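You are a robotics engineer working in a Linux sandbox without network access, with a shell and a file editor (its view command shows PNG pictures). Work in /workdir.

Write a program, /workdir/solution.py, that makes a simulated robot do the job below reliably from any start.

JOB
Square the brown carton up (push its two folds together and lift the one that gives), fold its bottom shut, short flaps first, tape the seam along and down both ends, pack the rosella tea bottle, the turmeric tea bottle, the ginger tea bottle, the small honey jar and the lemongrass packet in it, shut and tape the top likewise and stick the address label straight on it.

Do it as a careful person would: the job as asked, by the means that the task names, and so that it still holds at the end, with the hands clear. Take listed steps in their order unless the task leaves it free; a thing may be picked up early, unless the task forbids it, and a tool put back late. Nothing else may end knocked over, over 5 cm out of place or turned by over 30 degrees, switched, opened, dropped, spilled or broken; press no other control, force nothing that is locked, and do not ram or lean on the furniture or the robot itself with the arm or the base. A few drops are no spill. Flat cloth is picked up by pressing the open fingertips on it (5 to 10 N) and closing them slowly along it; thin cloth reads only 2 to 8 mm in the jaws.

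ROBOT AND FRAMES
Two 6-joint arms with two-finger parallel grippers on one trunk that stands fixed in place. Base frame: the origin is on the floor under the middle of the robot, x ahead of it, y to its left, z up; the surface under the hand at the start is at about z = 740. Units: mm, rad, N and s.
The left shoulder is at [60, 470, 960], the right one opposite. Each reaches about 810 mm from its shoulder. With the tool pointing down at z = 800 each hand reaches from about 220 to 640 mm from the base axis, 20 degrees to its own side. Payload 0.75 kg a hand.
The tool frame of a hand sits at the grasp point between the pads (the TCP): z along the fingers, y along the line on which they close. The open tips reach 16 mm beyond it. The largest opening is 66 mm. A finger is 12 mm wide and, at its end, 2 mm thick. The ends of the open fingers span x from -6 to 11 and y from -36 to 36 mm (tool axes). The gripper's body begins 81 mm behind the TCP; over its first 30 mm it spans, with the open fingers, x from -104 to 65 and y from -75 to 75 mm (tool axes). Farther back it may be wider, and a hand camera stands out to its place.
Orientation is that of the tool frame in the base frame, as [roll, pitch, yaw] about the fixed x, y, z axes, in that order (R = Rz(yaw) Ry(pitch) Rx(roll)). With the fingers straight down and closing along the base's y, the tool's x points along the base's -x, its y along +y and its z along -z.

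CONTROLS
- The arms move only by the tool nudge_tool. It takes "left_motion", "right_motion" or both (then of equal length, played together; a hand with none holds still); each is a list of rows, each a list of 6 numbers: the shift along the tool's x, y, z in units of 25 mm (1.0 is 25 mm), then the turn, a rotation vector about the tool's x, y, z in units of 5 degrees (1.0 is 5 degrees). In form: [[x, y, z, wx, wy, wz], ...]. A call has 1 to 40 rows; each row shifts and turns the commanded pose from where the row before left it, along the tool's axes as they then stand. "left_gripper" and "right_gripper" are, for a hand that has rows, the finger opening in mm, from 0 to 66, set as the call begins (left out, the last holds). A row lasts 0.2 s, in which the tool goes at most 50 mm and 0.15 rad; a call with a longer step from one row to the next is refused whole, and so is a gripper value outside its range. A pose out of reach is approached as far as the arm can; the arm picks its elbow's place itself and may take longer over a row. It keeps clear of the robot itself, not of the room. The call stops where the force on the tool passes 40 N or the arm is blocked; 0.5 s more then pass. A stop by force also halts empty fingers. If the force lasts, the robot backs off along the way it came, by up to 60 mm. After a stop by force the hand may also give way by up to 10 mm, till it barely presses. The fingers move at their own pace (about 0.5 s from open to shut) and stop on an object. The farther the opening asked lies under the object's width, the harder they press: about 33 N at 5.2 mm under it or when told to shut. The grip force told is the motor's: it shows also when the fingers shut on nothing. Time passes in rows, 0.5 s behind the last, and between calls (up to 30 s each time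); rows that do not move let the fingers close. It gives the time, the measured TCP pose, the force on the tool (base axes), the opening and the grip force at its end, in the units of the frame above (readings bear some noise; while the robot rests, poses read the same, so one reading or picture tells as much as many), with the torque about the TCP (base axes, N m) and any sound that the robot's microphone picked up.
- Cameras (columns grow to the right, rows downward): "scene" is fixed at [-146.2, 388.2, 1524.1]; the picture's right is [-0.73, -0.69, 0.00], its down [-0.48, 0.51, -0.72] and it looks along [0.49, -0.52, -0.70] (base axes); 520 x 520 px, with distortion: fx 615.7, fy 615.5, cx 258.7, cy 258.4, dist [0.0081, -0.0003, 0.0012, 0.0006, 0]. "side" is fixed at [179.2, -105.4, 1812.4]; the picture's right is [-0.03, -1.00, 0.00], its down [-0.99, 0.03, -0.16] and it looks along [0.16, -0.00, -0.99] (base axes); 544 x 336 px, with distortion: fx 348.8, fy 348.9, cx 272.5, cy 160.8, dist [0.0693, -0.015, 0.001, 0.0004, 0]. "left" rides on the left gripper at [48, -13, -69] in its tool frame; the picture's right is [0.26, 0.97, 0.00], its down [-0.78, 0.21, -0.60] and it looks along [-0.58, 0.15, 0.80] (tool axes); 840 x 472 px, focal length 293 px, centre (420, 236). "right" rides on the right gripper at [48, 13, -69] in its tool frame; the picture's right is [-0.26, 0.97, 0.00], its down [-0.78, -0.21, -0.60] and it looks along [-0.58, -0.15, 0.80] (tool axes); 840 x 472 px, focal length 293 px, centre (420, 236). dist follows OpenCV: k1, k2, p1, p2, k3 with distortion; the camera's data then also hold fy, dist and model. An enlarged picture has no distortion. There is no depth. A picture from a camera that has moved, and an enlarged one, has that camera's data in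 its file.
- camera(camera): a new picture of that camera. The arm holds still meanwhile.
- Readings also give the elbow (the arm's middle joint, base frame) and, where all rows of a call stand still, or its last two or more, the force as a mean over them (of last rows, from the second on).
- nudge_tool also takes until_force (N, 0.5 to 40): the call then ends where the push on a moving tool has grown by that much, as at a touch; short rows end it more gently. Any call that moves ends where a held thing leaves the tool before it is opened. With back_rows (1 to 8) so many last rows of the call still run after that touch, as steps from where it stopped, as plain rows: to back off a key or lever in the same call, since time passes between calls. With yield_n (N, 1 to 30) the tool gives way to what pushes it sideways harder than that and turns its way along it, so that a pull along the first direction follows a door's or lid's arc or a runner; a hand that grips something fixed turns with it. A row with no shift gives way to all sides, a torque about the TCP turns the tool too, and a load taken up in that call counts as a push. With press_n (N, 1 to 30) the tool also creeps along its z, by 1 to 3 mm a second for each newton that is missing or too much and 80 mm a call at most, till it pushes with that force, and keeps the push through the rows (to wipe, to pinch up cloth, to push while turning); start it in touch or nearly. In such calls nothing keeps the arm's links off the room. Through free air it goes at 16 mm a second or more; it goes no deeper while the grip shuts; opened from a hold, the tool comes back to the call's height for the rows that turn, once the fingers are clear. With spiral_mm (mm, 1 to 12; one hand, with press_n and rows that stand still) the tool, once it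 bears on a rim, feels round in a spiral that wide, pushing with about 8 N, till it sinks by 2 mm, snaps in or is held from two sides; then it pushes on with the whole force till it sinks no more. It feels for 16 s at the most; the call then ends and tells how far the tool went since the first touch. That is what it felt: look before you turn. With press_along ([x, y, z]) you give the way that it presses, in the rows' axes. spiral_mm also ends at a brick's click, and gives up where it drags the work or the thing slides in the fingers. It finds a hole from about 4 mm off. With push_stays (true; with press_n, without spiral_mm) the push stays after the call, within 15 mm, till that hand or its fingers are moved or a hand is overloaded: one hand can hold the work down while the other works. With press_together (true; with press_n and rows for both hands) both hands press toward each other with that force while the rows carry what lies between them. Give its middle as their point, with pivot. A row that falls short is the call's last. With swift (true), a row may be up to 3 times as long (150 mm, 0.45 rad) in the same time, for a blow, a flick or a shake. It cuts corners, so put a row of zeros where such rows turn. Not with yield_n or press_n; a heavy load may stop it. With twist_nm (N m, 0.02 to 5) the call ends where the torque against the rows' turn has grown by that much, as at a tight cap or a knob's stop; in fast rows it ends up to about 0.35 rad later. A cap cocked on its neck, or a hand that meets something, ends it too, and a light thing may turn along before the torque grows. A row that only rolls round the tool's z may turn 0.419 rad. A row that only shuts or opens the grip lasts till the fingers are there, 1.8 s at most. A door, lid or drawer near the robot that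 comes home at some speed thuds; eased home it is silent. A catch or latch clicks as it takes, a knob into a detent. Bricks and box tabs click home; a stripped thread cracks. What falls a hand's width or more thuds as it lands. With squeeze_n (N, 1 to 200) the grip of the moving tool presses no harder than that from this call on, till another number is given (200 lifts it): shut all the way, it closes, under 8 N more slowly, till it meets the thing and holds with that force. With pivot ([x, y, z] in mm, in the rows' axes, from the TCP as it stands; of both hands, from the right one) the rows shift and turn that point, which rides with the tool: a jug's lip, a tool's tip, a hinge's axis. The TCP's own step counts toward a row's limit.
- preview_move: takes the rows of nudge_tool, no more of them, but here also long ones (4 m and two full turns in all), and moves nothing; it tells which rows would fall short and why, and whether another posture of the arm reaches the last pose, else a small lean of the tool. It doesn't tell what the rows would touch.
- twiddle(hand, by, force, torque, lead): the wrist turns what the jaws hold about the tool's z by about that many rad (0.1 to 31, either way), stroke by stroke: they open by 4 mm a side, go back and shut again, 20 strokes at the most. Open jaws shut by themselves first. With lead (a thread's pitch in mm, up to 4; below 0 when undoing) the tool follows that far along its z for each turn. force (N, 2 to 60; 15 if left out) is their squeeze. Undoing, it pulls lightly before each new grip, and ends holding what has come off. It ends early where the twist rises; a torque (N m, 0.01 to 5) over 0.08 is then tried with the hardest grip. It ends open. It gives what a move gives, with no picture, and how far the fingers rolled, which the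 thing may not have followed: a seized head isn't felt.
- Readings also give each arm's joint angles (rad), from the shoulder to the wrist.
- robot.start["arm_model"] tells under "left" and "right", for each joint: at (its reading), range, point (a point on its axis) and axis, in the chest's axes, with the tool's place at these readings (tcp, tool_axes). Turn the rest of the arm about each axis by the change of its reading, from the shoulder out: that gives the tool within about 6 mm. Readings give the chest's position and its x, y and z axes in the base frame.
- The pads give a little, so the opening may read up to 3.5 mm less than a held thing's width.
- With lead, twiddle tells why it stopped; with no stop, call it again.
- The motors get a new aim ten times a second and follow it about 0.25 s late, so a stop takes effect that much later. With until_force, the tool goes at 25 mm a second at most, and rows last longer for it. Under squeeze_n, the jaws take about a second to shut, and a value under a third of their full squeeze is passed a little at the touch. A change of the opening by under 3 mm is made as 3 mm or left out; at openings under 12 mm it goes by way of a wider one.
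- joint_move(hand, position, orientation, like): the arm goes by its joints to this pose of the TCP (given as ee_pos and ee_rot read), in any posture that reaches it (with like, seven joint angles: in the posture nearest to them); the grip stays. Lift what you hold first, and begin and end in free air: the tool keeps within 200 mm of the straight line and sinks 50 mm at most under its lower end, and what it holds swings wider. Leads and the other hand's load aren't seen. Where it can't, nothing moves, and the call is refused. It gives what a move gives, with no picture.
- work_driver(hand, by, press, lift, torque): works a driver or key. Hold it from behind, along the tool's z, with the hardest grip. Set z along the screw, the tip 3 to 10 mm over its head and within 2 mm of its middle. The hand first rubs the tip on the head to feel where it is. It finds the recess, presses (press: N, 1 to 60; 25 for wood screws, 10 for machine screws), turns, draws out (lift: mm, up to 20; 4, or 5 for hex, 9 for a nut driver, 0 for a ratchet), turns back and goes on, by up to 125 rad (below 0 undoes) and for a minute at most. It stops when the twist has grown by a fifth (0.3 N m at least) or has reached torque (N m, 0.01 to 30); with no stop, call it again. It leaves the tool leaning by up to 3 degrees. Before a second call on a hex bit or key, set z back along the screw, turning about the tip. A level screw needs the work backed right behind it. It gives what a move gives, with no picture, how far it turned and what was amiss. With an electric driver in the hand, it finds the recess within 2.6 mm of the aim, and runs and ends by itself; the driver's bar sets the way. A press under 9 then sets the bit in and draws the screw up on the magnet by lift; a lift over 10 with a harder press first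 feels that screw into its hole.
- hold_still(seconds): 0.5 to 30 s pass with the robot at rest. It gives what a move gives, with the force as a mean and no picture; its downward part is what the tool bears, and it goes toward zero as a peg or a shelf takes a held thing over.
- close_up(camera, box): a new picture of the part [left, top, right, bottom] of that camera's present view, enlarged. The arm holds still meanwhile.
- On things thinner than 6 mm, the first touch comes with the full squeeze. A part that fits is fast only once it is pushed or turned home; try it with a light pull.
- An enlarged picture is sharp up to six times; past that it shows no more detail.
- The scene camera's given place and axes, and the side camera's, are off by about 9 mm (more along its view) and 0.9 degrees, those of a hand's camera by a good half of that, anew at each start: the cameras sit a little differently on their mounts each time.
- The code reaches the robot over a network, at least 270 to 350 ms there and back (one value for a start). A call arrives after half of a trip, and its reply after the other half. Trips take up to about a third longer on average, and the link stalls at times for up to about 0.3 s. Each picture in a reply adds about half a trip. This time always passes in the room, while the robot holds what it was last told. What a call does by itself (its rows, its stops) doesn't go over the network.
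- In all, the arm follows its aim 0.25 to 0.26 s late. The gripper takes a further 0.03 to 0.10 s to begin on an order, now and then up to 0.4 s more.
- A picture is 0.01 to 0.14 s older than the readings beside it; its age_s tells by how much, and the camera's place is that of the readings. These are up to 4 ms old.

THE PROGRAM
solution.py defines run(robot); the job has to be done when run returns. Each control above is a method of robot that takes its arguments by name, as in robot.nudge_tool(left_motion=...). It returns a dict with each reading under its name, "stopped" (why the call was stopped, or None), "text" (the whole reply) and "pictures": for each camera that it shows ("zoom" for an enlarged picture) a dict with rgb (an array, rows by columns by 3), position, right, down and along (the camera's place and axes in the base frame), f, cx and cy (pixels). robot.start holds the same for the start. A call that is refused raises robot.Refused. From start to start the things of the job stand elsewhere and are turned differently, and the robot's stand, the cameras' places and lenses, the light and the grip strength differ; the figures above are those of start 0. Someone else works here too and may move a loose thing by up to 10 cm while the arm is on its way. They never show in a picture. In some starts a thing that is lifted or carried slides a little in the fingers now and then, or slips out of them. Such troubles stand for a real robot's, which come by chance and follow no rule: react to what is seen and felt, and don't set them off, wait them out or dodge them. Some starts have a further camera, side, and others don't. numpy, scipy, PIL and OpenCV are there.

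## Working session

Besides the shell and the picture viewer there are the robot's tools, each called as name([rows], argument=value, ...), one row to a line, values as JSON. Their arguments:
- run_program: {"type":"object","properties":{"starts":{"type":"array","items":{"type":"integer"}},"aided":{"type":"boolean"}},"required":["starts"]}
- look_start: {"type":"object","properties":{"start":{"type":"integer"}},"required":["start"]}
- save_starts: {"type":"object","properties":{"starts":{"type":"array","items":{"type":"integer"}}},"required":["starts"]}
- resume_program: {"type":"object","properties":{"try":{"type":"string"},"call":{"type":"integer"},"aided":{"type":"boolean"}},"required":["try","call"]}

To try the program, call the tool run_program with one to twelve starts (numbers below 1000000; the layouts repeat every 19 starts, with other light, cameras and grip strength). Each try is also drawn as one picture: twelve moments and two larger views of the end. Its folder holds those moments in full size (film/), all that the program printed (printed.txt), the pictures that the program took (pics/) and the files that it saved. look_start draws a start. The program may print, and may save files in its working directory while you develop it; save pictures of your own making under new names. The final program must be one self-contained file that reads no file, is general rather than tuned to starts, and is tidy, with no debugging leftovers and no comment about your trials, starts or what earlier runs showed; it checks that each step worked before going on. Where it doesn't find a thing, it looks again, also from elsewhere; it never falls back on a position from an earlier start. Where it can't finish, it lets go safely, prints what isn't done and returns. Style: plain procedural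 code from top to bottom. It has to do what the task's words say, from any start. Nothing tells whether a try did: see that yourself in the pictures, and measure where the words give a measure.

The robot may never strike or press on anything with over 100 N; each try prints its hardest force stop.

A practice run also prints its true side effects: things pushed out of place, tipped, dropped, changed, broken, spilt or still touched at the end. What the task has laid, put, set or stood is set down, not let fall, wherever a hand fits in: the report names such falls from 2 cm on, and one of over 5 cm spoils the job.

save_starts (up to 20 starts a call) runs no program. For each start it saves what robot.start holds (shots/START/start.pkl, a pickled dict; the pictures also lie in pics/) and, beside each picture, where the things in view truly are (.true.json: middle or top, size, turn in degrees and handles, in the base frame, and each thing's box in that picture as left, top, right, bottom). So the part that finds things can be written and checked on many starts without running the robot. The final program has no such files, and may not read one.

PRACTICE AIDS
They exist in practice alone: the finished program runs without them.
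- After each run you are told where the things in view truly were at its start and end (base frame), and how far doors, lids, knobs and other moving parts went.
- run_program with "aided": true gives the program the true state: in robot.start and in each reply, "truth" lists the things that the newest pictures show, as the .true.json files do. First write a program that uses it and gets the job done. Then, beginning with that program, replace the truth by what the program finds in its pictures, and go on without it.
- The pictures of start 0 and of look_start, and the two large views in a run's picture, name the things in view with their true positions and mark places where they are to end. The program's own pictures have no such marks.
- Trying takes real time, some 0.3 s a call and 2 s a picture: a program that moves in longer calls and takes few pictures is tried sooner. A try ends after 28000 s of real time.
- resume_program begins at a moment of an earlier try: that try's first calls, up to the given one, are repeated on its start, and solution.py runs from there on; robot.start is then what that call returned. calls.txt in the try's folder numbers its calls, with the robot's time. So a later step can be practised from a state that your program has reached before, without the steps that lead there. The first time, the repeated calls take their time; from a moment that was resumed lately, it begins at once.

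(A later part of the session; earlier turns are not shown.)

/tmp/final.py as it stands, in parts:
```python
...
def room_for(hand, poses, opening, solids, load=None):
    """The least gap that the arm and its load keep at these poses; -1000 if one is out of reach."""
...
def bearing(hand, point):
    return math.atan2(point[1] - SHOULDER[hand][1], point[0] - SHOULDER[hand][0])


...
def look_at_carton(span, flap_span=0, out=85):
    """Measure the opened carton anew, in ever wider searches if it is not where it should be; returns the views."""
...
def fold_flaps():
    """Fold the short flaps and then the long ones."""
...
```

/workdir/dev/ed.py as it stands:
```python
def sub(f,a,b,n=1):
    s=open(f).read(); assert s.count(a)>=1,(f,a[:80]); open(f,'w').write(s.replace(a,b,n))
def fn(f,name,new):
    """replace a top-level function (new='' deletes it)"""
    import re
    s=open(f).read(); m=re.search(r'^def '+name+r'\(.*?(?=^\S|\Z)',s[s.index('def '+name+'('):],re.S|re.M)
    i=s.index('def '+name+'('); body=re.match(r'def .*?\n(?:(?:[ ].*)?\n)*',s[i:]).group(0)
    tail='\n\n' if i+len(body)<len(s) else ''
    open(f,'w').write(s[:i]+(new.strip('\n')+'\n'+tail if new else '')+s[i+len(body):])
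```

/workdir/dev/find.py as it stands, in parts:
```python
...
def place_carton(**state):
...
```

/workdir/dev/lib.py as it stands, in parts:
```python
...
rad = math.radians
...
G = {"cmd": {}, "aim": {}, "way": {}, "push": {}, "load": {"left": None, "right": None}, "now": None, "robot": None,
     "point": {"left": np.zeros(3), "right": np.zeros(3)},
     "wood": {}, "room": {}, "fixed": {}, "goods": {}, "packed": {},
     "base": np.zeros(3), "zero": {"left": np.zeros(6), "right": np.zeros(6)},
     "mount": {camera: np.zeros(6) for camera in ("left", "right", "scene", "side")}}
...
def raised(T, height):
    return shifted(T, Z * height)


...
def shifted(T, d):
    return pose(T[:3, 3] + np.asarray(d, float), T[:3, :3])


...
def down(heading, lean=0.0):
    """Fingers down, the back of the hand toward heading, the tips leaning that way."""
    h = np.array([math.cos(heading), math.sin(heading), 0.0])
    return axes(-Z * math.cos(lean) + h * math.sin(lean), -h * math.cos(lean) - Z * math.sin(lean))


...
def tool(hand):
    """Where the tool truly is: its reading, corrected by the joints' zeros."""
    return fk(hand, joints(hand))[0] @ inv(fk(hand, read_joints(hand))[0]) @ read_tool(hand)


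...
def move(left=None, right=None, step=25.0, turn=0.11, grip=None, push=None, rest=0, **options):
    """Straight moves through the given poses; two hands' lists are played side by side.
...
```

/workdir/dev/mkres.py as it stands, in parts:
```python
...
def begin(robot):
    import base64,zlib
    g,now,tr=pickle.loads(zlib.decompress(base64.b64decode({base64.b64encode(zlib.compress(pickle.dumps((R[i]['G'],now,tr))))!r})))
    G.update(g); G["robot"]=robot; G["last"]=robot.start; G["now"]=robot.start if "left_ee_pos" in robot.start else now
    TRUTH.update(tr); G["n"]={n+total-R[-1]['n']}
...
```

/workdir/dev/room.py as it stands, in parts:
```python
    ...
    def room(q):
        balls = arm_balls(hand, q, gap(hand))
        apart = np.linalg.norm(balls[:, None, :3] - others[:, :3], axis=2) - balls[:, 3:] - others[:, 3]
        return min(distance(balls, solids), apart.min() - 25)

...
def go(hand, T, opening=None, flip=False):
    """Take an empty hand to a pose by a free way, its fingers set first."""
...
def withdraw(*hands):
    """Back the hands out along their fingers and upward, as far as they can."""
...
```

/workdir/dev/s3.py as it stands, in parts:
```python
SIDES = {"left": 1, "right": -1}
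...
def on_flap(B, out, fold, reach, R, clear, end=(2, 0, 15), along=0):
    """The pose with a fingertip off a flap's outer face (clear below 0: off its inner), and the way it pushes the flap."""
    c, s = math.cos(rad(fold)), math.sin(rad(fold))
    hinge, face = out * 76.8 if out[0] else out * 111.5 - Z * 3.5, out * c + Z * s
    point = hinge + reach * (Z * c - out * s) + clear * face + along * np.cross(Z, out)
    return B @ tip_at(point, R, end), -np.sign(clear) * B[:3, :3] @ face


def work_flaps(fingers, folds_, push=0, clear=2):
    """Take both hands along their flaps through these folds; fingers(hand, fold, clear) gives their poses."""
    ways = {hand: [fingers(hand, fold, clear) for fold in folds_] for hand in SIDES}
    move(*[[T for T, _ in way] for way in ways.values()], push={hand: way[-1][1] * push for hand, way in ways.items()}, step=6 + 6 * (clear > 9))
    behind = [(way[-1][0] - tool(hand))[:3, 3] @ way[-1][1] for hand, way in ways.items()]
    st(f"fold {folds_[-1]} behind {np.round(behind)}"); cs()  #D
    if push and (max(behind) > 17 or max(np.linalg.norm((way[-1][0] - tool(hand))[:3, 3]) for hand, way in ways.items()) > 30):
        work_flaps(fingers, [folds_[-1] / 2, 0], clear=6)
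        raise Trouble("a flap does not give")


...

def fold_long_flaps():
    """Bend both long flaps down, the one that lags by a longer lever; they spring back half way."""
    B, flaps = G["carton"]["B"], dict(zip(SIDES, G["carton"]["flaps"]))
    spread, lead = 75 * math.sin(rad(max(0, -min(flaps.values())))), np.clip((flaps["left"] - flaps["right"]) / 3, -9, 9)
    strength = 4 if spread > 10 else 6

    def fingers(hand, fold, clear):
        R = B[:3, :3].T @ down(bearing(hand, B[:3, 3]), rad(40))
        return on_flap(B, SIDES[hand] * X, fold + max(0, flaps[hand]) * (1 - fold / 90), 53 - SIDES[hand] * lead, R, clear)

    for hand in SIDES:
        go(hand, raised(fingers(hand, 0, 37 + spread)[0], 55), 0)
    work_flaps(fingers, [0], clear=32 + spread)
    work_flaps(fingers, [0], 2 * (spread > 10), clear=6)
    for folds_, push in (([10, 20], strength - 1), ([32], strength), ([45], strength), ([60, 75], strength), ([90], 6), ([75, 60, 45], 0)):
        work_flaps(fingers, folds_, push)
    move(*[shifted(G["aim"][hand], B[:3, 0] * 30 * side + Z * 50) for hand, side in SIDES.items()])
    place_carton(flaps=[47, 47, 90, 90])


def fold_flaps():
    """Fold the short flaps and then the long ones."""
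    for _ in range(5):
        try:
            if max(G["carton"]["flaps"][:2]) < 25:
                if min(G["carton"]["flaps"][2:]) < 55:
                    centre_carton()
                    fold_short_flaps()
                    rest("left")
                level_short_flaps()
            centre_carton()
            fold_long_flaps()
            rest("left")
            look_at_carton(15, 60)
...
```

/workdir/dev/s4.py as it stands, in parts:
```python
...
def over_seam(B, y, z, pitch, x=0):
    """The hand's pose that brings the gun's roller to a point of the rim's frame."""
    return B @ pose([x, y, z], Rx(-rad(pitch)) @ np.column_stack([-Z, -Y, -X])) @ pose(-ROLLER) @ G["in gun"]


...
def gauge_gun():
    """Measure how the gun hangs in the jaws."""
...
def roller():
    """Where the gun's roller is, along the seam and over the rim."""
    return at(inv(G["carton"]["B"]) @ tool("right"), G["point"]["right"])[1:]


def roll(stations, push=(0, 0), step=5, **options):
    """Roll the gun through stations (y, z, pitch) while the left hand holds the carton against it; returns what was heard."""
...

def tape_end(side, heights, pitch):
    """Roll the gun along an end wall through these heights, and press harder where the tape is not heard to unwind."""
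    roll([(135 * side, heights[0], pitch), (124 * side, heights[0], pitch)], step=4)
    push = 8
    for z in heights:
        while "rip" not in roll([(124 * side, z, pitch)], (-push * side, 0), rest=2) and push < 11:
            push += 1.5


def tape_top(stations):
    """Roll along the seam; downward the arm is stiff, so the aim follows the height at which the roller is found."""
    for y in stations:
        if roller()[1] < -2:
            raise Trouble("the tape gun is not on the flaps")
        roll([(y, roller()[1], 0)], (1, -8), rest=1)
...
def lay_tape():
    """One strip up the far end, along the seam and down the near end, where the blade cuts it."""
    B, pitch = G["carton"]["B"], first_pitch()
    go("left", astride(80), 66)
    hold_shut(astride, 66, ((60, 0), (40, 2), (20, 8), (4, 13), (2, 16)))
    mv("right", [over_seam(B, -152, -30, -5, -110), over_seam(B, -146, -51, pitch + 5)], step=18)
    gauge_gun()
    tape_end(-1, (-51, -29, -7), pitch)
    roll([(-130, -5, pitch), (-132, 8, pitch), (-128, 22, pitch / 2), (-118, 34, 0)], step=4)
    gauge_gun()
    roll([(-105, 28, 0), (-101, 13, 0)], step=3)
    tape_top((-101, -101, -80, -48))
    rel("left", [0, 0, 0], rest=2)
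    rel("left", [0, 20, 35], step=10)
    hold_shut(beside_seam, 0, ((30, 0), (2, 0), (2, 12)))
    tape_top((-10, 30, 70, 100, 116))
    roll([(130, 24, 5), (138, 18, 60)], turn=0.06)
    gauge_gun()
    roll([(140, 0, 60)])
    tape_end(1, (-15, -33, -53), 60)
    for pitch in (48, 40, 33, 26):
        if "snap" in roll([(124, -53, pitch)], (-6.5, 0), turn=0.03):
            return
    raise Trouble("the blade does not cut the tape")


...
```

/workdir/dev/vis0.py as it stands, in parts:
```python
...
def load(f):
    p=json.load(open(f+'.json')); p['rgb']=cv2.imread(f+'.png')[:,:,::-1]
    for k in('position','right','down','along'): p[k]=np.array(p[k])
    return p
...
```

```bash
cd /workdir/dev; grep -n "UPRIGHT\|\"depth\"\]" room.py find.py s1.py s2.py s3.py s4.py s5.py s6.py dbg.py dry2.py | cut -c1-210; cat s6.py
```

```text
find.py:218:    G["room"]["inside"] = [solid(carton["B"], (-78, 78), (-113, 113), (-carton["depth"], -60))]
s1.py:112:        return [(heading, lean) for heading in headings for lean in leans or (0, 12, 24, 36, 48)], at(T, [0, 0, good["height"] - good["depth"]])
s2.py:10:WALLS, STILTS, UPRIGHT = 131, 207, 138
s2.py:129:    F, B = G["flat"], raised(G["work"], UPRIGHT)
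s3.py:33:        B, fold, goal = G["carton"]["B"], G["carton"]["flaps"][1], raised(G["work"], G["carton"]["depth"])
s5.py:58:            place_carton(B=raised(before["B"], UPRIGHT - STILTS), shear=-before["shear"], flaps=[0, 0, 0, 0], depth=UPRIGHT)
s5.py:68:    solids, D = obstacles(name, "table", "inside"), pose([0, 0, good["height"] - good["depth"]], down(0, rad(lean)))
dbg.py:75:        th = g("left wall") or g("right wall") or 90; side = 1 if k["depth"] > 200 else -1


HANGING = ((-95, -19, 19, 95), (-69, 1.5, 32, 90), (95, 66, 43, -6))
LYING = ((-95, 95), (-95, 95), (0, 0))


def on_label(L, x, z, slope, askew, side):
    """The left hand, its jaws one over the other, with the fingertips at a point of a label's frame."""
    return L @ tip_at([x, 0, z], Ry(rad(slope)) @ Rz(rad(askew)) @ axes(X, side * Y), (2, 0, 15))


def label_place():
    """The frame of the label as it is to lie: along the seam, in the middle of a long flap."""
    return G["carton"]["B"] @ pose([-35, 0, 2.5], Rz(-math.pi / 2))


def peel_path(L, *hold):
    return [on_label(L, x - 43, z, *hold) for x, z in ((-30, 80), (-30, 0), (0, 0), (-5, 8), (-15, 25), (-35, 55), (-60, 90), (-60, 190))]


def laying_path(L, *hold):
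    """The held end swings down about the free end, which sticks first; then the fingers slip off it."""
    arc = [(57 - math.sqrt(99.5 ** 2 - min(z, 62) ** 2), z) for z in (125, 78, 60, 45, 30, 18, 10)]
    return [on_label(L, x, z, 22, *hold) for x, z in arc + [(-41.8 - back, 12) for back in (10, 20, 35, 60)]]


def label_plan():
    """The slope, the angle askew and the camera's side with which the left hand has the most room for the label."""
    solids, best = obstacles("table", "label"), (-2000, None)
    for askew in (0, -15, 15, -30, 30):
        for side in (1, -1):
            room = room_for("left", laying_path(label_place(), askew, side), 0, solids) + 12
            for slope in (20, 30, 40):
                free = min(12, room, room_for("left", peel_path(G["label"], slope, askew, side), 24, solids) + 8)
                best = max(best, (free - abs(askew) / 15 - slope / 10, (slope, askew, side)), key=lambda b: b[0])
    note("label plan", round(best[0], 1), best[1])  #D
    return best[1]


def take_label(*hold):
    """Pinch the label's free end and peel it off its feeder."""
    path = peel_path(G["label"], *hold)
    go("left", path[0], 24)
    mv("left", raised(path[1], 10), step=15)
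    offset = settle("left", path[1])
    mv("left", shifted(path[2], offset), step=4)
    rel("left", [0, 0, 0], grip=0, rest=5, squeeze_n=200)
    st("label gripped", ["left"]); keep("label gripped", [picture("left")])  #D
    mv("left", [shifted(T, offset) for T in path[3:-1]], step=4)
    mv("left", path[-1], step=12)


def press_label(L, x):
    """Press the label down across its width with the right hand's open fingertips."""
    R = down(math.pi, rad(25))
    mv("right", [L @ tip_at([at(inv(L), G["aim"]["right"][:3, 3])[0], 0, 14], R), L @ tip_at([x, 0, 14], R)], step=8)
    mv("right", L @ tip_at([x, 0, 1], R), step=4)
    mv("right", L @ tip_at([x, 0, 0], R), push=[0, 0, -8], rest=3)
    st(f"press {x}"); spy(); audit_label(L)  #D


def label_offset(views, shape):
    """How the label is shifted and turned from its place, or None if it is not seen there.

    Its shape is given by lengths along it, with how far ahead and how high each lies."""
    flat = grid((-95, 95), (-75, 75), 0, 1.5)
    ahead, height = (np.interp(flat[..., 0], shape[0], values) for values in shape[1:])
    white = chart(views, "white", at(label_place(), np.dstack([ahead, flat[..., 1], height])))
    score, T = places(white, flat, [((0, 0), (57, 38), 0)], np.radians(np.arange(-25, 26)))[0]
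    note("label seen", round(score, 2), T[:2, 3], round(deg(heading_of(T))))  #D
    return raised(T, -TABLE) if score > 0.4 else None


def bring_label(*hold):
    """Hold the label over its place; returns the path that lays it straight, or None if the jaws are empty."""
    L = label_place()
    path = laying_path(L, *hold)
    mv("left", between("left", G["aim"]["left"], path[0], 20), step=15)
    offset = settle("left", path[1])
    views = views_from_above((-1,), 135)
    keep("hanging label", views); audit_label(L)  #D
    T = label_offset(views, HANGING)
    if T is None:
        return None
    straight = laying_path(L @ inv(shifted(T, -X * T[0, 3])), *hold)
    if (abs(T[1, 3]) > 4 or abs(heading_of(T)) > rad(2.5)) and room_for("left", straight, 0, obstacles("table", "label")) > -20:
        path = straight
    return [shifted(P, offset) for P in path]


def lay_label(path):
    L = label_place()
    mv("left", path[1:7], step=4)
    go("right", L @ tip_at([45, 0, 50], down(math.pi, rad(25))), 44)
    press_label(L, 38)
    press_label(L, 0)
    set_grip("left", 12)
    mv("left", path[7:], step=3)
    rel("left", [-20, 60, 70])
    press_label(L, -38)
    rel("right", [0, 0, 0], rest=2)
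    rel("right", [0, 0, 60], step=10)


def stick_label():
    for _ in range(4):
        rest()
        G["label"] = sought(find_label, "label", views_of(G["label"][:3, 3], 200))
        hold = label_plan()
        try:
            take_label(*hold)
        except Trouble as why:
            report(why)
            set_grip("left", 24)
            withdraw("left")
            continue
        path = bring_label(*hold[1:])
        if path:
            break
    else:
        raise Trouble("the label does not come off its feeder")
    lay_label(path)
    rest("left")
    views = look_at_carton(10)
    keep("labelled", views); audit_label(label_place())  #D
    rest()
    T = label_offset(views, LYING)
    if T is None or abs(heading_of(T)) > rad(8):
        raise Trouble("the label does not lie straight on the carton")


def let_go():
    """Lower whatever a hand still holds till it rests on something, open and draw back."""
    for hand in SHOULDER:
        try:
            forget()
            while 1 < gap(hand) < 55 and G["now"][hand + "_grasp_force"] > 3 and (tool(hand) - G["aim"][hand])[2, 3] < 5:
                rel(hand, [0, 0, -8], step=4)
            G["load"][hand] = None
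            set_grip(hand, 66, squeeze_n=200)
            withdraw(hand)
            rest(hand)
        except Trouble as why:
            print(f"The {hand} hand stays where it is: {why}.")


STEPS = [("finding the things", survey), ("squaring the carton up", square_up), ("standing it up", stand_up),
         ("folding the bottom", fold_flaps), ("taping the bottom", tape_seam), ("turning it over", turn_over), ("packing", pack),
         ("folding the top", fold_flaps), ("taping the top", tape_seam), ("sticking the label on", stick_label)]


def run(robot):
    begin(robot)
    for i, (name, step) in enumerate(STEPS):
        if i < G.get("step", 0) or i > G.get("until", 99): continue  #D
        G["step"] = i; note("==", i, name, G["n"], round(G["now"]["time_s"]))  #D
        try:
            step()
        except Exception as why:
            note("FAILED", why, G.get("why")); raise  #D
            print(f"Stopped because {why}. Not done: {', '.join(name for name, _ in STEPS[i:])}.")
            return let_go()
    print("The carton is packed, taped and labelled.")
```

```bash
cd /workdir/dev; cat ed.py; cat e0.py; cat build.sh; cat mkres.py | head -40; grep -n "def room_for" -A22 room.py; grep -n "def go" -A30 room.py | head -60
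```

```text
def sub(f,a,b,n=1):
    s=open(f).read(); assert s.count(a)>=1,(f,a[:80]); open(f,'w').write(s.replace(a,b,n))
def fn(f,name,new):
    """replace a top-level function (new='' deletes it)"""
    import re
    s=open(f).read(); m=re.search(r'^def '+name+r'\(.*?(?=^\S|\Z)',s[s.index('def '+name+'('):],re.S|re.M)
    i=s.index('def '+name+'('); body=re.match(r'def .*?\n(?:(?:[ ].*)?\n)*',s[i:]).group(0)
    tail='\n\n' if i+len(body)<len(s) else ''
    open(f,'w').write(s[:i]+(new.strip('\n')+'\n'+tail if new else '')+s[i+len(body):])

#!/bin/sh
# usage: build.sh [res.py] exp.py  -> solution.py (dev build)
cd /workdir/dev; cat lib.py cam.py cal.py see.py room.py find.py s[0-9].py dbg.py "$@" tail.py > ../solution.py; python3 -m py_compile ../solution.py
#!/usr/bin/env python3
"""mkres.py run start call -> res.py holding the program's state after that call of that try"""
import sys,pickle,base64,glob,zlib
run,start,n=map(int,sys.argv[1:4])
d=glob.glob(f'/workdir/runs/{run:03d}_start{start}')[0]
R=pickle.load(open(d+'/rec.pkl','rb'))
total=len(open(d+'/calls.txt').read().strip().splitlines())
i=next(k for k,r in enumerate(R) if r['n']==n)
print(d,'calls',total,'last n',R[-1]['n'],R[i]['name'],'-> resume at call',n+total-R[-1]['n'])
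assert 'G' in R[i], [r['n'] for r in R[max(0,i-5):i+6] if 'G' in r]
now=next((r['reply'] for r in R[i::-1] if 'left_ee_pos' in r['reply']),None)
tr={t['name']:dict(t,n=r['n']) for r in R[:i+1] for t in r['reply'].get('truth',[])}
open('/workdir/dev/res.py','w').write(f'''
def begin(robot):
    import base64,zlib
    g,now,tr=pickle.loads(zlib.decompress(base64.b64decode({base64.b64encode(zlib.compress(pickle.dumps((R[i]['G'],now,tr))))!r})))
    G.update(g); G["robot"]=robot; G["last"]=robot.start; G["now"]=robot.start if "left_ee_pos" in robot.start else now
    TRUTH.update(tr); G["n"]={n+total-R[-1]['n']}
''')
63:def room_for(hand, poses, opening, solids, load=None):
64-    """The least gap that the arm and its load keep at these poses; -1000 if one is out of reach."""
65-    postures = [posture(hand, T) for T in poses]
66-    if any(q is None for q in postures) or (len(poses) > 1 and np.abs(np.diff(postures, axis=0)).max() > 2.5):
67-        return -1000.0
68-    balls = [arm_balls(hand, q, opening) for q in postures] + ([] if load is None else [carried(T, load) for T in poses])
69-    return distance(np.vstack(balls), solids)
70-
71-
72-def route(hand, start, goal):
73-    """Joint angles at which to stop on a free way to the goal."""
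74-    other = "left" if hand == "right" else "right"
75-    solids, others = obstacles(), arm_balls(other, joints(other), gap(other))
76-
77-    def room(q):
78-        balls = arm_balls(hand, q, gap(hand))
79-        apart = np.linalg.norm(balls[:, None, :3] - others[:, :3], axis=2) - balls[:, 3:] - others[:, 3]
80-        return min(distance(balls, solids), apart.min() - 25)
81-
82-    ends = [(fk(hand, q)[0][:3, 3], room(q)) for q in (start, goal)]
83-
84-    def free(q):
85-        need = min(25, *(gap_ + 0.15 * np.linalg.norm(fk(hand, q)[0][:3, 3] - p) for p, gap_ in ends)) - 4
102:def go(hand, T, opening=None, flip=False):
103-    """Take an empty hand to a pose by a free way, its fingers set first."""
104-    if opening is not None and abs(gap(hand) - opening) > 2:
105-        set_grip(hand, opening, squeeze_n=200)
106-    goal = ik(hand, T, flip)
107-    if goal is None:
108-        raise Trouble(f"the {hand} hand cannot reach {np.round(T[:3, 3])}")
109-    for q in route(hand, joints(hand), goal):
110-        swing(hand, q)
111-
112-
113-def rest(*hands):
114-    for hand in hands or SHOULDER:
115-        if np.abs(G["aim"][hand] - REST[hand]).max() > 0.01:
116-            go(hand, REST[hand], 66)
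117-
118-
119-def withdraw(*hands):
120-    """Back the hands out along their fingers and upward, as far as they can."""
121-    for hand in hands:
122-        back = -G["aim"][hand][:3, 2]
123-        for shift in (40 * back + 30 * Z, 40 * back, 20 * back):
124-            if ik(hand, shifted(G["aim"][hand], shift)) is not None:
125-                rel(hand, shift, step=10)
126-                break
127-
128-
129-def tip_at(point, R, end=(4, 0, 16)):
130-    """The pose with the fingers' ends at a point."""
131-    return pose(np.asarray(point, float) - R @ end, R)
132-
```

```bash
cd /workdir/dev; python3 - <<'EOF'
from ed import *
fn('s3.py','fold_long_flaps','''
def fold_long_flaps():
    """Bend both long flaps down, after which they spring back half way.

    Where one is folded already, its hand presses it level first and so holds the carton."""
    B, flaps = G["carton"]["B"], dict(zip(SIDES, G["carton"]["flaps"]))
    spread, folded = 75 * math.sin(rad(max(0, -min(flaps.values())))), [hand for hand in SIDES if flaps[hand] > 25]
    strength = 4 if spread > 20 and not folded else 6

    def fingers(hand, fold, clear):
        R = B[:3, :3].T @ down(bearing(hand, B[:3, 3]), rad(40))
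        return on_flap(B, SIDES[hand] * X, fold, 59 if folded else 53 - SIDES[hand], R, clear)

    def ready(hand, fold, clear):
        if hand in folded:
            return fingers(hand, max(fold, flaps[hand]), min(clear, 32))
        return fingers(hand, 0, max(clear, 32 + spread))[0], 0 * Z

    def folding(hand, fold, clear):
        return (fingers(hand, 90, 2)[0], -3 * Z) if hand in folded else fingers(hand, fold, clear)

    for hand in SIDES:
        go(hand, raised(ready(hand, 0, 37 + spread)[0], 55), 0)
    work_flaps(ready, [0], clear=32)
    if folded:
        work_flaps(ready, [0, 60, 75, 90], 6)
    work_flaps(folding, [0], 2 * (spread > 20), clear=6)
    for folds_, push in (([10, 20], strength - 1), ([32], strength), ([45], strength), ([60, 75], strength), ([90], 6)):
        work_flaps(folding, folds_, push)
    work_flaps(fingers, [75, 60, 45])
    move(*[shifted(G["aim"][hand], B[:3, 0] * 30 * side + Z * 50) for hand, side in SIDES.items()])
    place_carton(flaps=[47, 47, 90, 90])
''')
sub('s3.py','''behind = [(way[-1][0] - tool(hand))[:3, 3] @ way[-1][1] for''','''behind = [(way[-1][0] - tool(hand))[:3, 3] @ np.clip(way[-1][1], -1, 1) for''')
fn('s4.py','tape_end','''
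def tape_end(side, heights, pitch):
    """Roll the gun along an end wall through these heights; press harder where no tape is heard to unwind, and start afresh where it sticks."""
    def set_on(z):
        roll([(135 * side, z, pitch), (124 * side, z, pitch)], step=4)

    set_on(heights[0])
    push = 8
    for z in heights:
        while "rip" not in roll([(124 * side, z, pitch)], (-push * side, 0), rest=2) and push < 11:
            push += 1.5
            if abs(roller()[1] - z) > 19:
                set_on(z)
''')
sub('s4.py','''    roll([(130, 24, 5), (138, 18, 60)], turn=0.06)
    gauge_gun()
    roll([(140, 0, 60)])
    tape_end(1, (-15, -33, -53), 60)
    for pitch in (48, 40, 33, 26):
        if "snap" in roll([(124, -53, pitch)], (-6.5, 0), turn=0.03):''','''    pitch = next((p for p in (60, 56, 52) if room_for("right", [over_seam(B, 143, 20, p)], 22, []) > 0), 48)
    heights = np.array([-15, -33, -53]) - 5 * bool(G["packed"])
    roll([(130, 24, 5), (138, 18, pitch)], turn=0.06)
    gauge_gun()
    roll([(140, 0, pitch)])
    tape_end(1, heights, pitch)
    for pitch in (48, 40, 33, 26):
        if "snap" in roll([(124, heights[-1], pitch)], (-6.5, 0), turn=0.03):''')
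EOF
./lg 083 6 4 4 | grep -B9 TROUBLE | cut -c1-150;  ./lg 083 35 4 4 | grep -B9 TROUBLE | cut -c1-150; ./lg 083 9 8 8 | grep -B9 TROUBLE | cut -c1-150; cat ../runs/083_*/log.txt | grep snap | awk '{print $5}' | sort | uniq -c
```

```text
roll #414 [124 -15 60] [-8 0] fk [-2 110 -10] rip true [-9 124 -26] g 22.6
roll #415 [124 -33 60] [-8 0] fk [-3 106 -25] rip true [-10 123 -44] g 23.2
roll #416 [124 -53 60] [-8 0] fk [-3 106 -44] true [-10 124 -64] g 23.2
roll #417 [124 -53 60] [-9.5 0.] fk [-3 105 -45] true [-9 124 -65] g 23.2
roll #418 [124 -53 60] [-11. 0.] fk [-2 105 -44] true [-10 124 -65] g 23.2
roll #419 [124 -53 48] [-6.5 0.] fk [-3 101 -47] true [-11 124 -64] g 23.2
roll #420 [124 -53 40] [-6.5 0.] fk [0 101 -44] true [-8 126 -58] g 23.2
roll #421 [124 -53 33] [-6.5 0.] fk [2 105 -43] true [-5 133 -54] g 23.2
roll #422 [124 -53 26] [-6.5 0.] fk [5 110 -43] true [-8 139 -50] g 23.4
TROUBLE the blade does not cut the tape
roll #377 [124 -15 60] [-8 0] fk [-3 114 -9] rip true [-8 124 -21] g 22.8
roll #378 [124 -33 60] [-8 0] fk [-5 110 -23] rip true [-10 124 -38] g 23.2
roll #379 [124 -53 60] [-8 0] fk [-5 110 -42] true [-10 125 -59] g 23.2
roll #380 [124 -53 60] [-9.5 0.] fk [-4 110 -43] true [-12 125 -60] g 23.2
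roll #381 [124 -53 60] [-11. 0.] fk [-4 107 -42] true [-10 125 -62] g 23.8
roll #382 [124 -53 48] [-6.5 0.] fk [-7 104 -46] true [-13 127 -62] g 23.8
roll #383 [124 -53 40] [-6.5 0.] fk [-5 104 -44] true [-11 126 -57] g 23.8
roll #384 [124 -53 33] [-6.5 0.] fk [-3 108 -44] true [-11 132 -54] g 23.8
roll #385 [124 -53 26] [-6.5 0.] fk [0 112 -42] true [-8 137 -49] g 23.8
TROUBLE the blade does not cut the tape
 gun off: centre [1. -0.4 -0.] roller [-0.1 -3.3 1.4]
roll #1031 [140 0 60] [0 0] fk [-2 141 1] true [1 140 3] g 21.8
roll #1032 [124 -15 60] [0 0] fk [-2 125 -13] true [-1 123 -11] g 21.8
roll #1033 [124 -15 60] [-8 0] fk [0 117 -4] rip true [-1 122 -10] g 22.5
roll #1034 [124 -33 60] [-8 0] fk [7 120 -11] true [-3 123 -11] g 22.1
roll #1035 [124 -33 60] [-9.5 0.] fk [7 121 -11] true [-5 123 -11] g 22.1
roll #1036 [124 -33 60] [-11. 0.] fk [7 120 -11] true [-6 123 -11] g 22.1
roll #1037 [124 -53 60] [-11. 0.] fk [13 125 -21] true [-4 123 -12] g 21.8
roll #1038 [124 -53 48] [-6.5 0.] fk [14 128 -21] true [-2 122 -10] g 22.1
TROUBLE the tape gun does not follow the carton
     19 40]
```

```bash
cd /workdir/dev; ./lg 083 6 4 4 | grep -A12 TROUBLE | cut -c1-150;  ./lg 083 35 4 4 | grep -A8 TROUBLE | cut -c1-150; ./lg 083 6 4 4 | grep -A6 "138 18 60" | cut -c1-150; python3 - <<'EOF'
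import pickle
for s,a,b in ((6,385,440),(35,350,400),(9,1000,1060),(13,1075,1125)):
    R=pickle.load(open(f'/workdir/runs/083_start{s}/rec.pkl','rb'))
    print(s,[(r['n'],r['reply'].get('heard')) for r in R if a<=r['n']<=b and r['reply'].get('heard')])
EOF
for s in 9 6 13 37 38 20 27 30 33 35 40; do grep -h -B5 snap ../runs/083_start$s/log.txt | grep -- "-53 60" | tail -2 | cut -c1-100; done
```

```text
TROUBLE the blade does not cut the tape
gauge [6. 2. 2.6 -2.3] 0.61
 gun off: centre [-0.4 -1. 1.7] roller [-1.3 -3.5 2.3]
gun turned by 0
gun 0.85 0.65 (374,-565,12)
carton 0.45 #453 (360,-163,71) shear -4 flaps [93 57 90 88] | off [-0.1 0.3 0.5] yaw 0.6 th 88 [90.4, 90.3, 94.1, 94.4]
carton 0.46 #453 (360,-163,71) shear -4 flaps [70 56 90 88] | off [-0.5 0.3 0.5] yaw 0.3 th 88 [90.4, 90.3, 94.1, 94.4]
taped [1.0, 1.0, 1.0]
TROUBLE the blade does not cut the tape
gauge [5.5 0.6 1.1 -2.6] 0.58
 gun off: centre [-0.1 0.4 -0.2] roller [-0.9 -2. 2.4]
gun turned by 0
gun 0.82 0.63 (452,-591,34)
carton 0.48 #416 (352,-160,68) shear -5 flaps [68 45 90 92] | off [-1.9 1. 0.5] yaw 0.3 th 87 [90.4, 90.3, 95.4, 95.0]
taped [1.0, 1.0, 1.0]
roll #408 [138 18 60] [0 0] fk [0 137 16] true [-3 138 15] g 21.6
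gauge [-1.3 1.3 -0.5 0.] 0.61
 gun off: centre [1.1 1. 0.4] roller [1.2 1.3 2.2]
roll #412 [140 0 60] [0 0] fk [0 138 -2] true [3 140 -3] g 21.6
roll #413 [124 -15 60] [0 0] fk [0 125 -19] true [1 128 -20] g 21.6
roll #414 [124 -15 60] [-8 0] fk [-2 110 -10] rip true [-9 124 -26] g 22.6
roll #415 [124 -33 60] [-8 0] fk [-3 106 -25] rip true [-10 123 -44] g 23.2
6 [(386, 'rip'), (387, 'rip'), (394, 'rip'), (395, 'rip'), (396, 'rip'), (402, 'rip'), (403, 'rip'), (404, 'rip'), (405, 'rip'), (414, 'rip'), (415, 'rip'), (424, 'snap')]
35 [(350, 'rip'), (356, 'rip'), (358, 'rip'), (359, 'rip'), (365, 'rip'), (366, 'rip'), (367, 'rip'), (368, 'rip'), (377, 'rip'), (378, 'rip'), (387, 'snap')]
9 [(1003, 'rip'), (1005, 'rip'), (1006, 'rip'), (1014, 'rip'), (1015, 'rip'), (1021, 'rip'), (1022, 'rip'), (1023, 'rip, rip'), (1024, 'rip'), (1033, 'rip'), (1040, 'snap')]
13 [(1078, 'rip'), (1079, 'rip'), (1080, 'rip'), (1087, 'rip'), (1088, 'rip'), (1089, 'rip'), (1095, 'rip'), (1096, 'rip, rip'), (1097, 'rip'), (1098, 'rip'), (1101, 'snap')]
```

```bash
cd /workdir/dev; ./mkres.py 83 31 355; cat > e46.py <<'EOF'


def run(robot):
    begin(robot)
    G["step"] = 3
    look_at_carton(15, 60)
    fold_flaps()
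EOF
./build.sh res.py e46.py; cat tail.py; sed -n 1,60p dbg.py | cut -c1-220
```

```text
/workdir/runs/083_start31 calls 517 last n 517 close_up -> resume at call 355


_run = run
def run(robot):
    for t in robot.start.get("truth", []): TRUTH[t["name"]] = dict(t, n=G["n"])
    try:
        _run(robot)
    except Exception:
        import traceback
        note("CRASH", [l.strip()[:150] for l in traceback.format_exc().splitlines() if not set(l) <= set(" ~^") and 'File' not in l][3:], G.get("why"))
    note("END", G["n"], round(G["now"]["time_s"]), "MB", resource.getrusage(0).ru_maxrss // 1024)
    if REC: REC[-1]["G"] = state()
    pickle.dump(REC, open("rec.pkl", "wb")); pickle.dump(KEPT, open("kept.pkl", "wb"))


import time, pickle, json, builtins, copy
_log = open("log.txt", "w")
np.set_printoptions(precision=1, suppress=True, linewidth=220)
def note(*a):
    builtins.print(*[round(float(x), 2) if isinstance(x, (float, np.floating)) else x for x in a], file=_log, flush=True)
import resource
def show_frame(T): return f"({T[0,3]:.0f},{T[1,3]:.0f},{deg(math.atan2(-T[0,1],T[1,1])):.0f})"
REC, KEPT, TRUTH = [], [], {}
G["n"] = 0
def state():
    return copy.deepcopy({k: ({c: {a: b for a, b in w.items() if a not in ("rgb", "truth")} for c, w in v.items()} if k == "fixed" else v) for k, v in G.items() if k not in ("robot", "now", "last")})
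_call = call
def call(name, **args):
    if REC and name not in ("camera", "close_up") or REC and REC[-1]["name"] not in ("camera", "close_up"): REC[-1]["G"] = state()
    r = _call(name, **args)
    G["n"] += 1
    REC.append({"name": name, "args": args, "n": G["n"], "reply": {k: v for k, v in r.items() if k not in ("pictures", "text")}})
    for t in r.get("truth", []): TRUTH[t["name"]] = dict(t, n=G["n"])
    return r
_picture = picture
def picture(camera, box=None):
    v = _picture(camera, box); v["file"] = f"{G['n']:03d}_{'zoom' if box else camera}"; return v
def truth(name=None, age=0):
    F, d = G.get("frame", np.eye(4)), {}
    for n, t in TRUTH.items():
        if t["n"] < G["n"] - age: continue
        d[n] = t = dict(t)
        for k in ("centre", "top"):
            if t.get(k) is not None and np.ndim(t[k]) == 1: t[k] = at(F, t[k]).round(1)
        if t.get("yaw") is not None: t["yaw"] = round(t["yaw"] + deg(math.atan2(F[1, 0], F[0, 0])), 1)
    return d if name is None else d.get(name) or next((t for n, t in d.items() if n.endswith(name)), None)
def keep(tag, views):
    KEPT.append({"tag": tag, "n": G["n"], "views": [{k: v for k, v in w.items() if k not in ("rgb", "tint")} for w in views], "G": state(), "truth": truth(age=6)})
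def st(tag="", hands=("left", "right")):
    s = f"{tag} #{G['n']} t={G['now']['time_s']:.0f}"
    for h in hands:
        T = tool(h); s += f" |{h[0]} {T[:3,3].round().astype(int)} e={(T[:3,3]-G['aim'][h][:3,3]).round().astype(int)} F={force(h).round().astype(int)} g={gap(h):.1f}"
    if G["now"].get("heard"): s += f" <{G['now']['heard']}>"
    note(s)
def cs(tag=""):
    d = truth(); s = "   " + tag; c = d.get("brown carton")
    if c: s += f" C={np.array(c['centre']).astype(int)} {c['yaw']:g}/{c['tilt']}"
    for n, t in sorted(d.items()):
        if t.get("now") and abs(t["now"]) > 2 and "back wall" not in n and "carton" in n:
            w = n.split()[2:]; s += " " + w[0][0] + w[1][0] + f"={t['now']:.0f}"
    note(s)
def _goods(age): return {n: t for n, t in truth(age=age).items() if n.endswith(("bottle", "jar", "packet"))}
def fit_frame():
    if not TRUTH: return
    mine = np.array([T[:2, 3] for T in G["goods"].values()] + [G["label"][:2, 3]])
    a = np.array([t["centre"][:2] for n, t in truth(age=99).items() if n.endswith(("bottle", "jar", "packet", "address label"))], float)
    b = mine[np.linalg.norm(mine - a[:, None], axis=2).argmin(1)]; A, B = a - a.mean(0), b - b.mean(0)
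    t = math.atan2((A[:, 0] * B[:, 1] - A[:, 1] * B[:, 0]).sum(), (A * B).sum()); G["frame"] = pose([*b.mean(0), 0], Rz(t)) @ pose([*-a.mean(0), 0])
    g = truth("tape gun", 99)
    note("frame", round(deg(t), 1), b.mean(0) - a.mean(0), "resid", np.linalg.norm(at(G["frame"], np.c_[a, 0 * a[:, 0]])[:, :2] - b, axis=1).max(), {k: int(v) for k, v in G["table"].items()}, "gun", g and (g["centre"][:2
    audit_carton("flat", 99)
def audit_goods(recent=False):
    mine = np.array([T[:2, 3] for T in G["goods"].values()]).reshape(-1, 2); out = []
```

resume_program(try="083_start31", call=355, aided=true)

```text
start 31: the program ran to its end; ended at 789 s after 42 calls; force stops 0; side effects: order carton back bottom is still touched; order carton front bottom is still touched; picture: runs/084_start31/film.png
truly, at the start (base frame, mm): brown carton middle [363.0, -114.0, 742.0], turned -78.0 degrees; rosella tea bottle middle [412.0, 148.0, 795.0], turned -67.0 degrees; brown carton inside top [305.0, -126.0, 818.0], turned -78.0 degrees; turmeric tea bottle middle [575.0, 13.0, 795.0], turned 101.0 degrees; ginger tea bottle middle [276.0, 135.0, 795.0], turned -28.0 degrees; small honey jar middle [363.0, 49.0, 772.0], turned -85.0 degrees; lemongrass packet middle [314.0, 230.0, 770.0], turned 60.0 degrees; address label middle [562.0, 145.0, 815.0], turned -99.0 degrees; brown carton left wall middle [356.0, -80.0, 748.0], turned to 2.0 degrees (shut 90.0, open 0.0); brown carton left bottom flap middle [258.0, -100.0, 748.0], turned to 0.0 degrees (shut 90.0, open 0.0); brown carton front bottom flap middle [262.0, -136.0, 742.0], turned to 0.0 degrees (shut 90.0, open 0.0); brown carton left top flap middle [454.0, -59.0, 748.0], turned to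 0.0 degrees (shut 90.0, open 0.0); brown carton front top flap middle [465.0, -93.0, 742.0], turned to 0.0 degrees (shut 90.0, open 0.0); brown carton back wall middle [394.0, -261.0, 751.0], turned to 178.0 degrees (shut 90.0, open 0.0); brown carton back bottom flap middle [292.0, -282.0, 751.0], turned to 0.0 degrees (shut 90.0, open 0.0); brown carton back top flap middle [496.0, -240.0, 751.0], turned to 0.0 degrees (shut 90.0, open 0.0)
truly, at the end (base frame, mm): brown carton middle [320.0, -243.0, 881.0], turned -23.0 degrees; rosella tea bottle middle [412.0, 148.0, 795.0], turned -67.0 degrees; brown carton inside top [350.0, -173.0, 941.0], turned -23.0 degrees; turmeric tea bottle middle [575.0, 13.0, 795.0], turned 101.0 degrees; ginger tea bottle middle [276.0, 135.0, 795.0], turned -28.0 degrees; small honey jar middle [437.0, 242.0, 772.0], turned -86.0 degrees; lemongrass packet middle [314.0, 230.0, 770.0], turned 60.0 degrees; address label middle [562.0, 145.0, 815.0], turned -99.0 degrees; brown carton back bottom flap middle [371.0, -139.0, 947.0], turned to 90.5 degrees (shut 90.0, open 0.0); brown carton front bottom flap middle [335.0, -208.0, 947.0], turned to 90.4 degrees (shut 90.0, open 0.0); brown carton left bottom flap middle [284.0, -147.0, 942.0], turned to 91.5 degrees (shut 90.0, open 0.0); brown carton right bottom flap middle [422.0, -201.0, 940.0], turned to 95.4 degrees (shut 90.0, open 0.0); brown carton back wall middle [386.0, -104.0, 881.0], turned to 92.6 degrees (shut 90.0, open 0.0); brown carton left wall middle [250.0, -130.0, 881.0], turned to 87.4 degrees (shut 90.0, open 0.0); brown carton right wall middle [456.0, -217.0, 881.0], turned to 87.4 degrees (shut 90.0, open 0.0); brown carton back top flap middle [386.0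, -104.0, 778.0], turned to -0.8 degrees (shut 90.0, open 0.0)
truly, parts that move: brown carton left wall turns from 90 (shut) to 0 (open) degrees: 2 at the start, 2 to 135 on the way, 87.4 at the end; brown carton left bottom flap turns from 90 (shut) to 0 (open) degrees: 0 at the start, 0 to 156.1 on the way, 91.5 at the end; brown carton front bottom flap turns from 90 (shut) to 0 (open) degrees: 0 at the start, 0 to 90.4 on the way, 90.4 at the end; brown carton left top flap turns from 90 (shut) to 0 (open) degrees: 0 at the start, 0 to 0 on the way, 0 at the end; brown carton front top flap turns from 90 (shut) to 0 (open) degrees: 0 at the start, -0.6 to 3.6 on the way, -0.2 at the end; brown carton back wall turns from 90 (shut) to 0 (open) degrees: 178 at the start, 45 to 178 on the way, 92.6 at the end; brown carton back bottom flap turns from 90 (shut) to 0 (open) degrees: 0 at the start, -11.6 to 90.5 on the way, 90.5 at the end; brown carton back top flap turns from 90 (shut) to 0 (open) degrees: 0 at the start, -5.6 to 3.8 on the way, -0.8 at the end
```

```bash
cd /workdir/dev; cut -c1-260 ../runs/084_start31/log.txt
```

```text
carton 0.58 #364 (364,-121,73) shear -5 flaps [44  5 93 96] | off [-3.2  1.3  0.5] yaw 0.4 th 87 [43.6, 2.7, 92.3, 95.4]
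centre (364,-121,73)
carton 0.58 #380 (356,-162,68) shear -3 flaps [ 44   6  93 100] | off [-0.2  0.7  0.5] yaw -0.2 th 87 [43.4, 2.3, 91.5, 95.4]
fold 0 behind [0. 0.] #388 t=774 |l [ 373 -100 1025] e=[-2  0  1] F=[ 10 -17   2] g=0.0 |r [ 309 -270 1019] e=[ 0 -1  0] F=[1 0 5] g=0.0
    C=[ 323 -231  881] -21.9/90 bb=43 fb=2 lb=92 lw=87 rb=95 rw=87
fold 90 behind [5. 0.] #389 t=778 |l [ 362 -138  966] e=[3 0 5] F=[ 1 -1 17] g=0.0 |r [ 309 -270 1018] e=[-1 -1 -1] F=[0 0 4] g=0.0
    C=[ 318 -248  881] -22.9/90 bb=90 bt=-6 fb=2 lb=91 lw=87 rb=95 rw=87
fold 0 behind [5. 2.] #390 t=780 |l [ 365 -136  967] e=[5 2 5] F=[ 4 -6 11] g=0.0 |r [ 320 -247 1017] e=[ 1 -3 -2] F=[-6 -7 -1] g=0.0
    C=[ 321 -244  881] -22.9/90 bb=90 fb=9 lb=91 lw=87 rb=95 rw=87
fold 20 behind [5. 2.] #391 t=782 |l [ 366 -135  966] e=[6 3 5] F=[-4 14 26] g=0.0 |r [ 329 -224 1014] e=[ 0 -3 -2] F=[ -5 -10   0] g=0.0
    C=[ 321 -242  881] -22.9/90 bb=90 fb=30 lb=91 lw=87 rb=95 rw=87
fold 32 behind [4. 0.] #392 t=783 |l [ 366 -135  966] e=[6 3 4] F=[ 0  3 33] g=0.0 |r [ 333 -215 1007] e=[ 0 -3 -4] F=[ -6 -10   0] g=0.0
    C=[ 321 -242  881] -22.9/90 bb=90 fb=41 lb=91 lw=87 rb=95 rw=87
fold 45 behind [ 4. -0.] #393 t=785 |l [ 366 -135  966] e=[6 3 4] F=[ 0  1 33] g=0.0 |r [ 337 -206  998] e=[ 0 -5 -5] F=[ -5 -11   2] g=0.0
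    C=[ 321 -242  881] -22.9/90 bb=90 fb=53 lb=91 lw=87 rb=95 rw=87
fold 75 behind [ 5. -4.] #394 t=787 |l [ 365 -135  967] e=[6 3 5] F=[ 1  0 31] g=0.0 |r [ 343 -191  972] e=[ 0 -4 -5] F=[ 2 -3  8] g=0.0
    C=[ 321 -243  881] -22.9/90 bb=90 fb=84 lb=91 lw=87 rb=95 rw=87
fold 90 behind [5. 3.] #395 t=788 |l [ 366 -135  966] e=[7 3 5] F=[ 0  4 32] g=0.0 |r [ 344 -188  965] e=[ 1 -4  3] F=[-4 -7 19] g=0.0
    C=[ 321 -242  881] -22.9/90 bb=90 fb=90 lb=91 lw=87 rb=95 rw=87
TROUBLE a call was refused (row 1 steps farther than a row can; nothing moved)
CRASH ['raise Refused(got["refused"])', 'Refused: row 1 steps farther than a row can; nothing moved', 'During handling of the above exception, another exception occurred:', 'Traceback (most recent call last):', 'fold_long_flaps()', 'work_flaps(fingers, [75, 60
END 395 788 MB 233
```

```bash
cd /workdir/dev; grep CRASH ../runs/084_start31/log.txt; tail -3 ../runs/084_start31/calls.txt | cut -c1-900; python3 - <<'EOF'
import pickle,numpy as np
np.set_printoptions(precision=2,suppress=True,linewidth=200)
R=pickle.load(open('/workdir/runs/084_start31/rec.pkl','rb'))
for r in R[-7:]:
    print(r['n'],np.array(r['args']['left_motion']).sum(0)*[25,25,25,5,5,5],len(r['args']['left_motion']), r['G']['push'], r['reply']['left_joint angles'])
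EOF
```

```text
CRASH ['raise Refused(got["refused"])', 'Refused: row 1 steps farther than a row can; nothing moved', 'During handling of the above exception, another exception occurred:', 'Traceback (most recent call last):', 'fold_long_flaps()', 'work_flaps(fingers, [75, 60, 45])', 'move(*[[T for T, _ in way] for way in ways.values()], push={hand: way[-1][1] * push for hand, way in ways.items()}, step=6 + 6 * (clear > 9))', 'reply = call("nudge_tool", **args)', 'r = _call(name, **args)', 'raise Trouble(f"a call was refused ({why})")', '<run_path>.Trouble: a call was refused (row 1 steps farther than a row can; nothing moved)', 'During handling of the above exception, another exception occurred:', 'Traceback (most recent call last):', 'reply = getattr(G["robot"], name)(**args)', 'return self._answer()', 'raise Refused(got["refused"])', 'Refused: row 1 steps farther than a row can; nothing moved', 'During handling of the above exception, another exception occurred:', 'Traceback (most recent call last):', '_run(robot)', 'fold_flaps()', 'withdraw(*SIDES)', 'rel(hand, shift, step=10)', 'mv(hand, shifted(G["aim"][hand], shift), **options)', 'move(**{hand: goal}, **options)', 'reply = call("nudge_tool", **args)', 'r = _call(name, **args)', 'raise Trouble(f"a call was refused ({why})")', '<run_path>.Trouble: a call was refused (row 1 steps farther than a row can; nothing moved)'] None
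393 784.6 s nudge_tool
394 786.7 s nudge_tool
395 788.2 s nudge_tool
389 [ 44.18 -30.06  97.94   0.07   4.09  -0.12] 15 {'left': array([-0., -0., -6.]), 'right': array([0., 0., 0.])} [1.105, 0.759, 0.0, 0.871, 0.023, 0.813, -0.058]
390 [-14.05   0.37 -13.04  -0.08  -2.09   0.02] 5 {'left': array([0., 0., 0.]), 'right': array([0., 0., 0.])} [1.1, 0.756, 0.0, 0.874, 0.024, 0.812, -0.066]
391 [35.56 -0.95 31.93  0.21  5.23 -0.05] 5 {'left': array([  0.,   0., -15.]), 'right': array([ 1.77,  4.35, -1.71])} [1.098, 0.754, 0.0, 0.88, 0.023, 0.81, -0.066]
392 [ 6.93 -0.18  6.5   0.04  1.05 -0.01] 3 {'left': array([  0.,   0., -18.]), 'right': array([ 1.92,  4.71, -3.18])} [1.098, 0.754, 0.0, 0.881, 0.023, 0.806, -0.066]
393 [-0.  0.  0. -0. -0.  0.] 3 {'left': array([  0.,   0., -18.]), 'right': array([ 1.6 ,  3.93, -4.24])} [1.098, 0.754, 0.0, 0.881, 0.023, 0.806, -0.066]
394 [ 0. -0.  0.  0.  0.  0.] 6 {'left': array([  0.,   0., -18.]), 'right': array([ 0.58,  1.44, -5.8 ])} [1.098, 0.754, 0.0, 0.881, 0.023, 0.805, -0.065]
395 [-0.  0.  0. -0. -0.  0.] 3 {'left': array([  0.,   0., -18.]), 'right': array([ 0.,  0., -6.])} [1.098, 0.754, 0.0, 0.883, 0.023, 0.805, -0.065]
```

```bash
cd /workdir/dev; cat kp.py | head -30; python3 - <<'EOF'
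import pickle,numpy as np,os
os.chdir('/tmp')
src=''.join(open('/workdir/dev/'+f).read() for f in 'lib.py cam.py cal.py see.py room.py find.py s1.py s2.py s3.py s4.py s5.py s6.py dbg.py'.split())
exec(src)
np.set_printoptions(precision=2,suppress=True,linewidth=200)
R=pickle.load(open('/workdir/runs/084_start31/rec.pkl','rb'))
G.update(R[-1]['G']); G['now']=R[-1]['reply']
def call(name,**a):
    for k,v in a.items(): print(k, np.array(v)*[25,25,25,5,5,5] if 'motion' in k else v)
    return {'stopped':None}
print(G['cmd']['left'][:3,3],G['aim']['left'][:3,3],G['push'])
withdraw('left')
EOF
```

```text
"""load the program's modules and the kept views of a try"""
import sys,pickle,glob,os,time
_M='lib cam cal see room find'.split()+[os.path.basename(f)[:-3] for f in sorted(glob.glob('/workdir/dev/s[0-9].py'))]
for _f in _M: exec(compile(open(f'/workdir/dev/{_f}.py').read(),_f,'exec'))
np.set_printoptions(precision=2,suppress=True,linewidth=200)
def note(*a): print(*[round(float(x),2) if isinstance(x,(float,np.floating)) else x for x in a])
keep=st=cs=audit_goods=audit_carton=lambda *a,**k:0
def show_frame(T): return f"({T[0,3]:.1f},{T[1,3]:.1f},{deg(math.atan2(-T[0,1],T[1,1])):.1f})"
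def rdir(run,start): return glob.glob(f'/workdir/runs/{run:03d}_start{start}')[0]
def kept(run,start,tag=None):
    K=pickle.load(open(rdir(run,start)+'/kept.pkl','rb'))
    for k in K: k['dir']=rdir(run,start)
    return [k for k in K if tag is None or k['tag'].startswith(tag)]
import functools
@functools.lru_cache(None)
def picfiles(d):
    ns=[r['n'] for r in pickle.load(open(d+'/rec.pkl','rb')) if r['name'] in('camera','close_up')]
    fs=sorted(glob.glob(d+'/pics/*.png'),key=lambda f:int(os.path.basename(f).split('_')[0]))
    return dict(zip(ns[::-1],fs[::-1]))
def use(k):
    G.update(pickle.loads(pickle.dumps(k['G']))); vs=[]
    for v in k['views']:
        vs.append(dict(v,rgb=cv2.imread(picfiles(k['dir'])[int(v['file'].split('_')[0])])[:,:,::-1].copy()))
    return vs
def show(ims,c=3,f='/tmp/a.png'):
    ims=[i if i.dtype==np.uint8 else (np.clip(i,0,1)*255).astype(np.uint8) for i in ims]
    h=max(i.shape[0] for i in ims); w=max(i.shape[1] for i in ims)
    ims=[np.pad(i if i.ndim==3 else np.dstack([i]*3),((0,h-i.shape[0]),(0,w-i.shape[1]),(0,0))) for i in ims]
    c=min(c,len(ims)); ims+=[ims[0]*0]*(-len(ims)%c)
    cv2.imwrite(f,np.vstack([np.hstack(ims[i:i+c]) for i in range(0,len(ims),c)])[:,:,::-1])
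[ 353.67 -128.71  908.5 ] [ 359.3  -137.87  961.78] {'left': array([  0.,   0., -18.]), 'right': array([ 0.,  0., -6.])}
left_motion [[-28.4    0.86 -42.6   -0.16  -3.8    0.03]
 [-15.52   0.64 -22.31  -0.1   -2.07   0.  ]
 [-15.49   0.64 -22.22  -0.1   -2.06   0.  ]
 [ -2.52   0.32  -8.85  -0.01   0.02  -0.02]
 [ -2.52   0.33  -8.85  -0.02   0.02  -0.02]
 [ -2.53   0.33  -8.85  -0.02   0.02  -0.02]
 [ -2.53   0.33  -8.85  -0.02   0.02  -0.02]]
```

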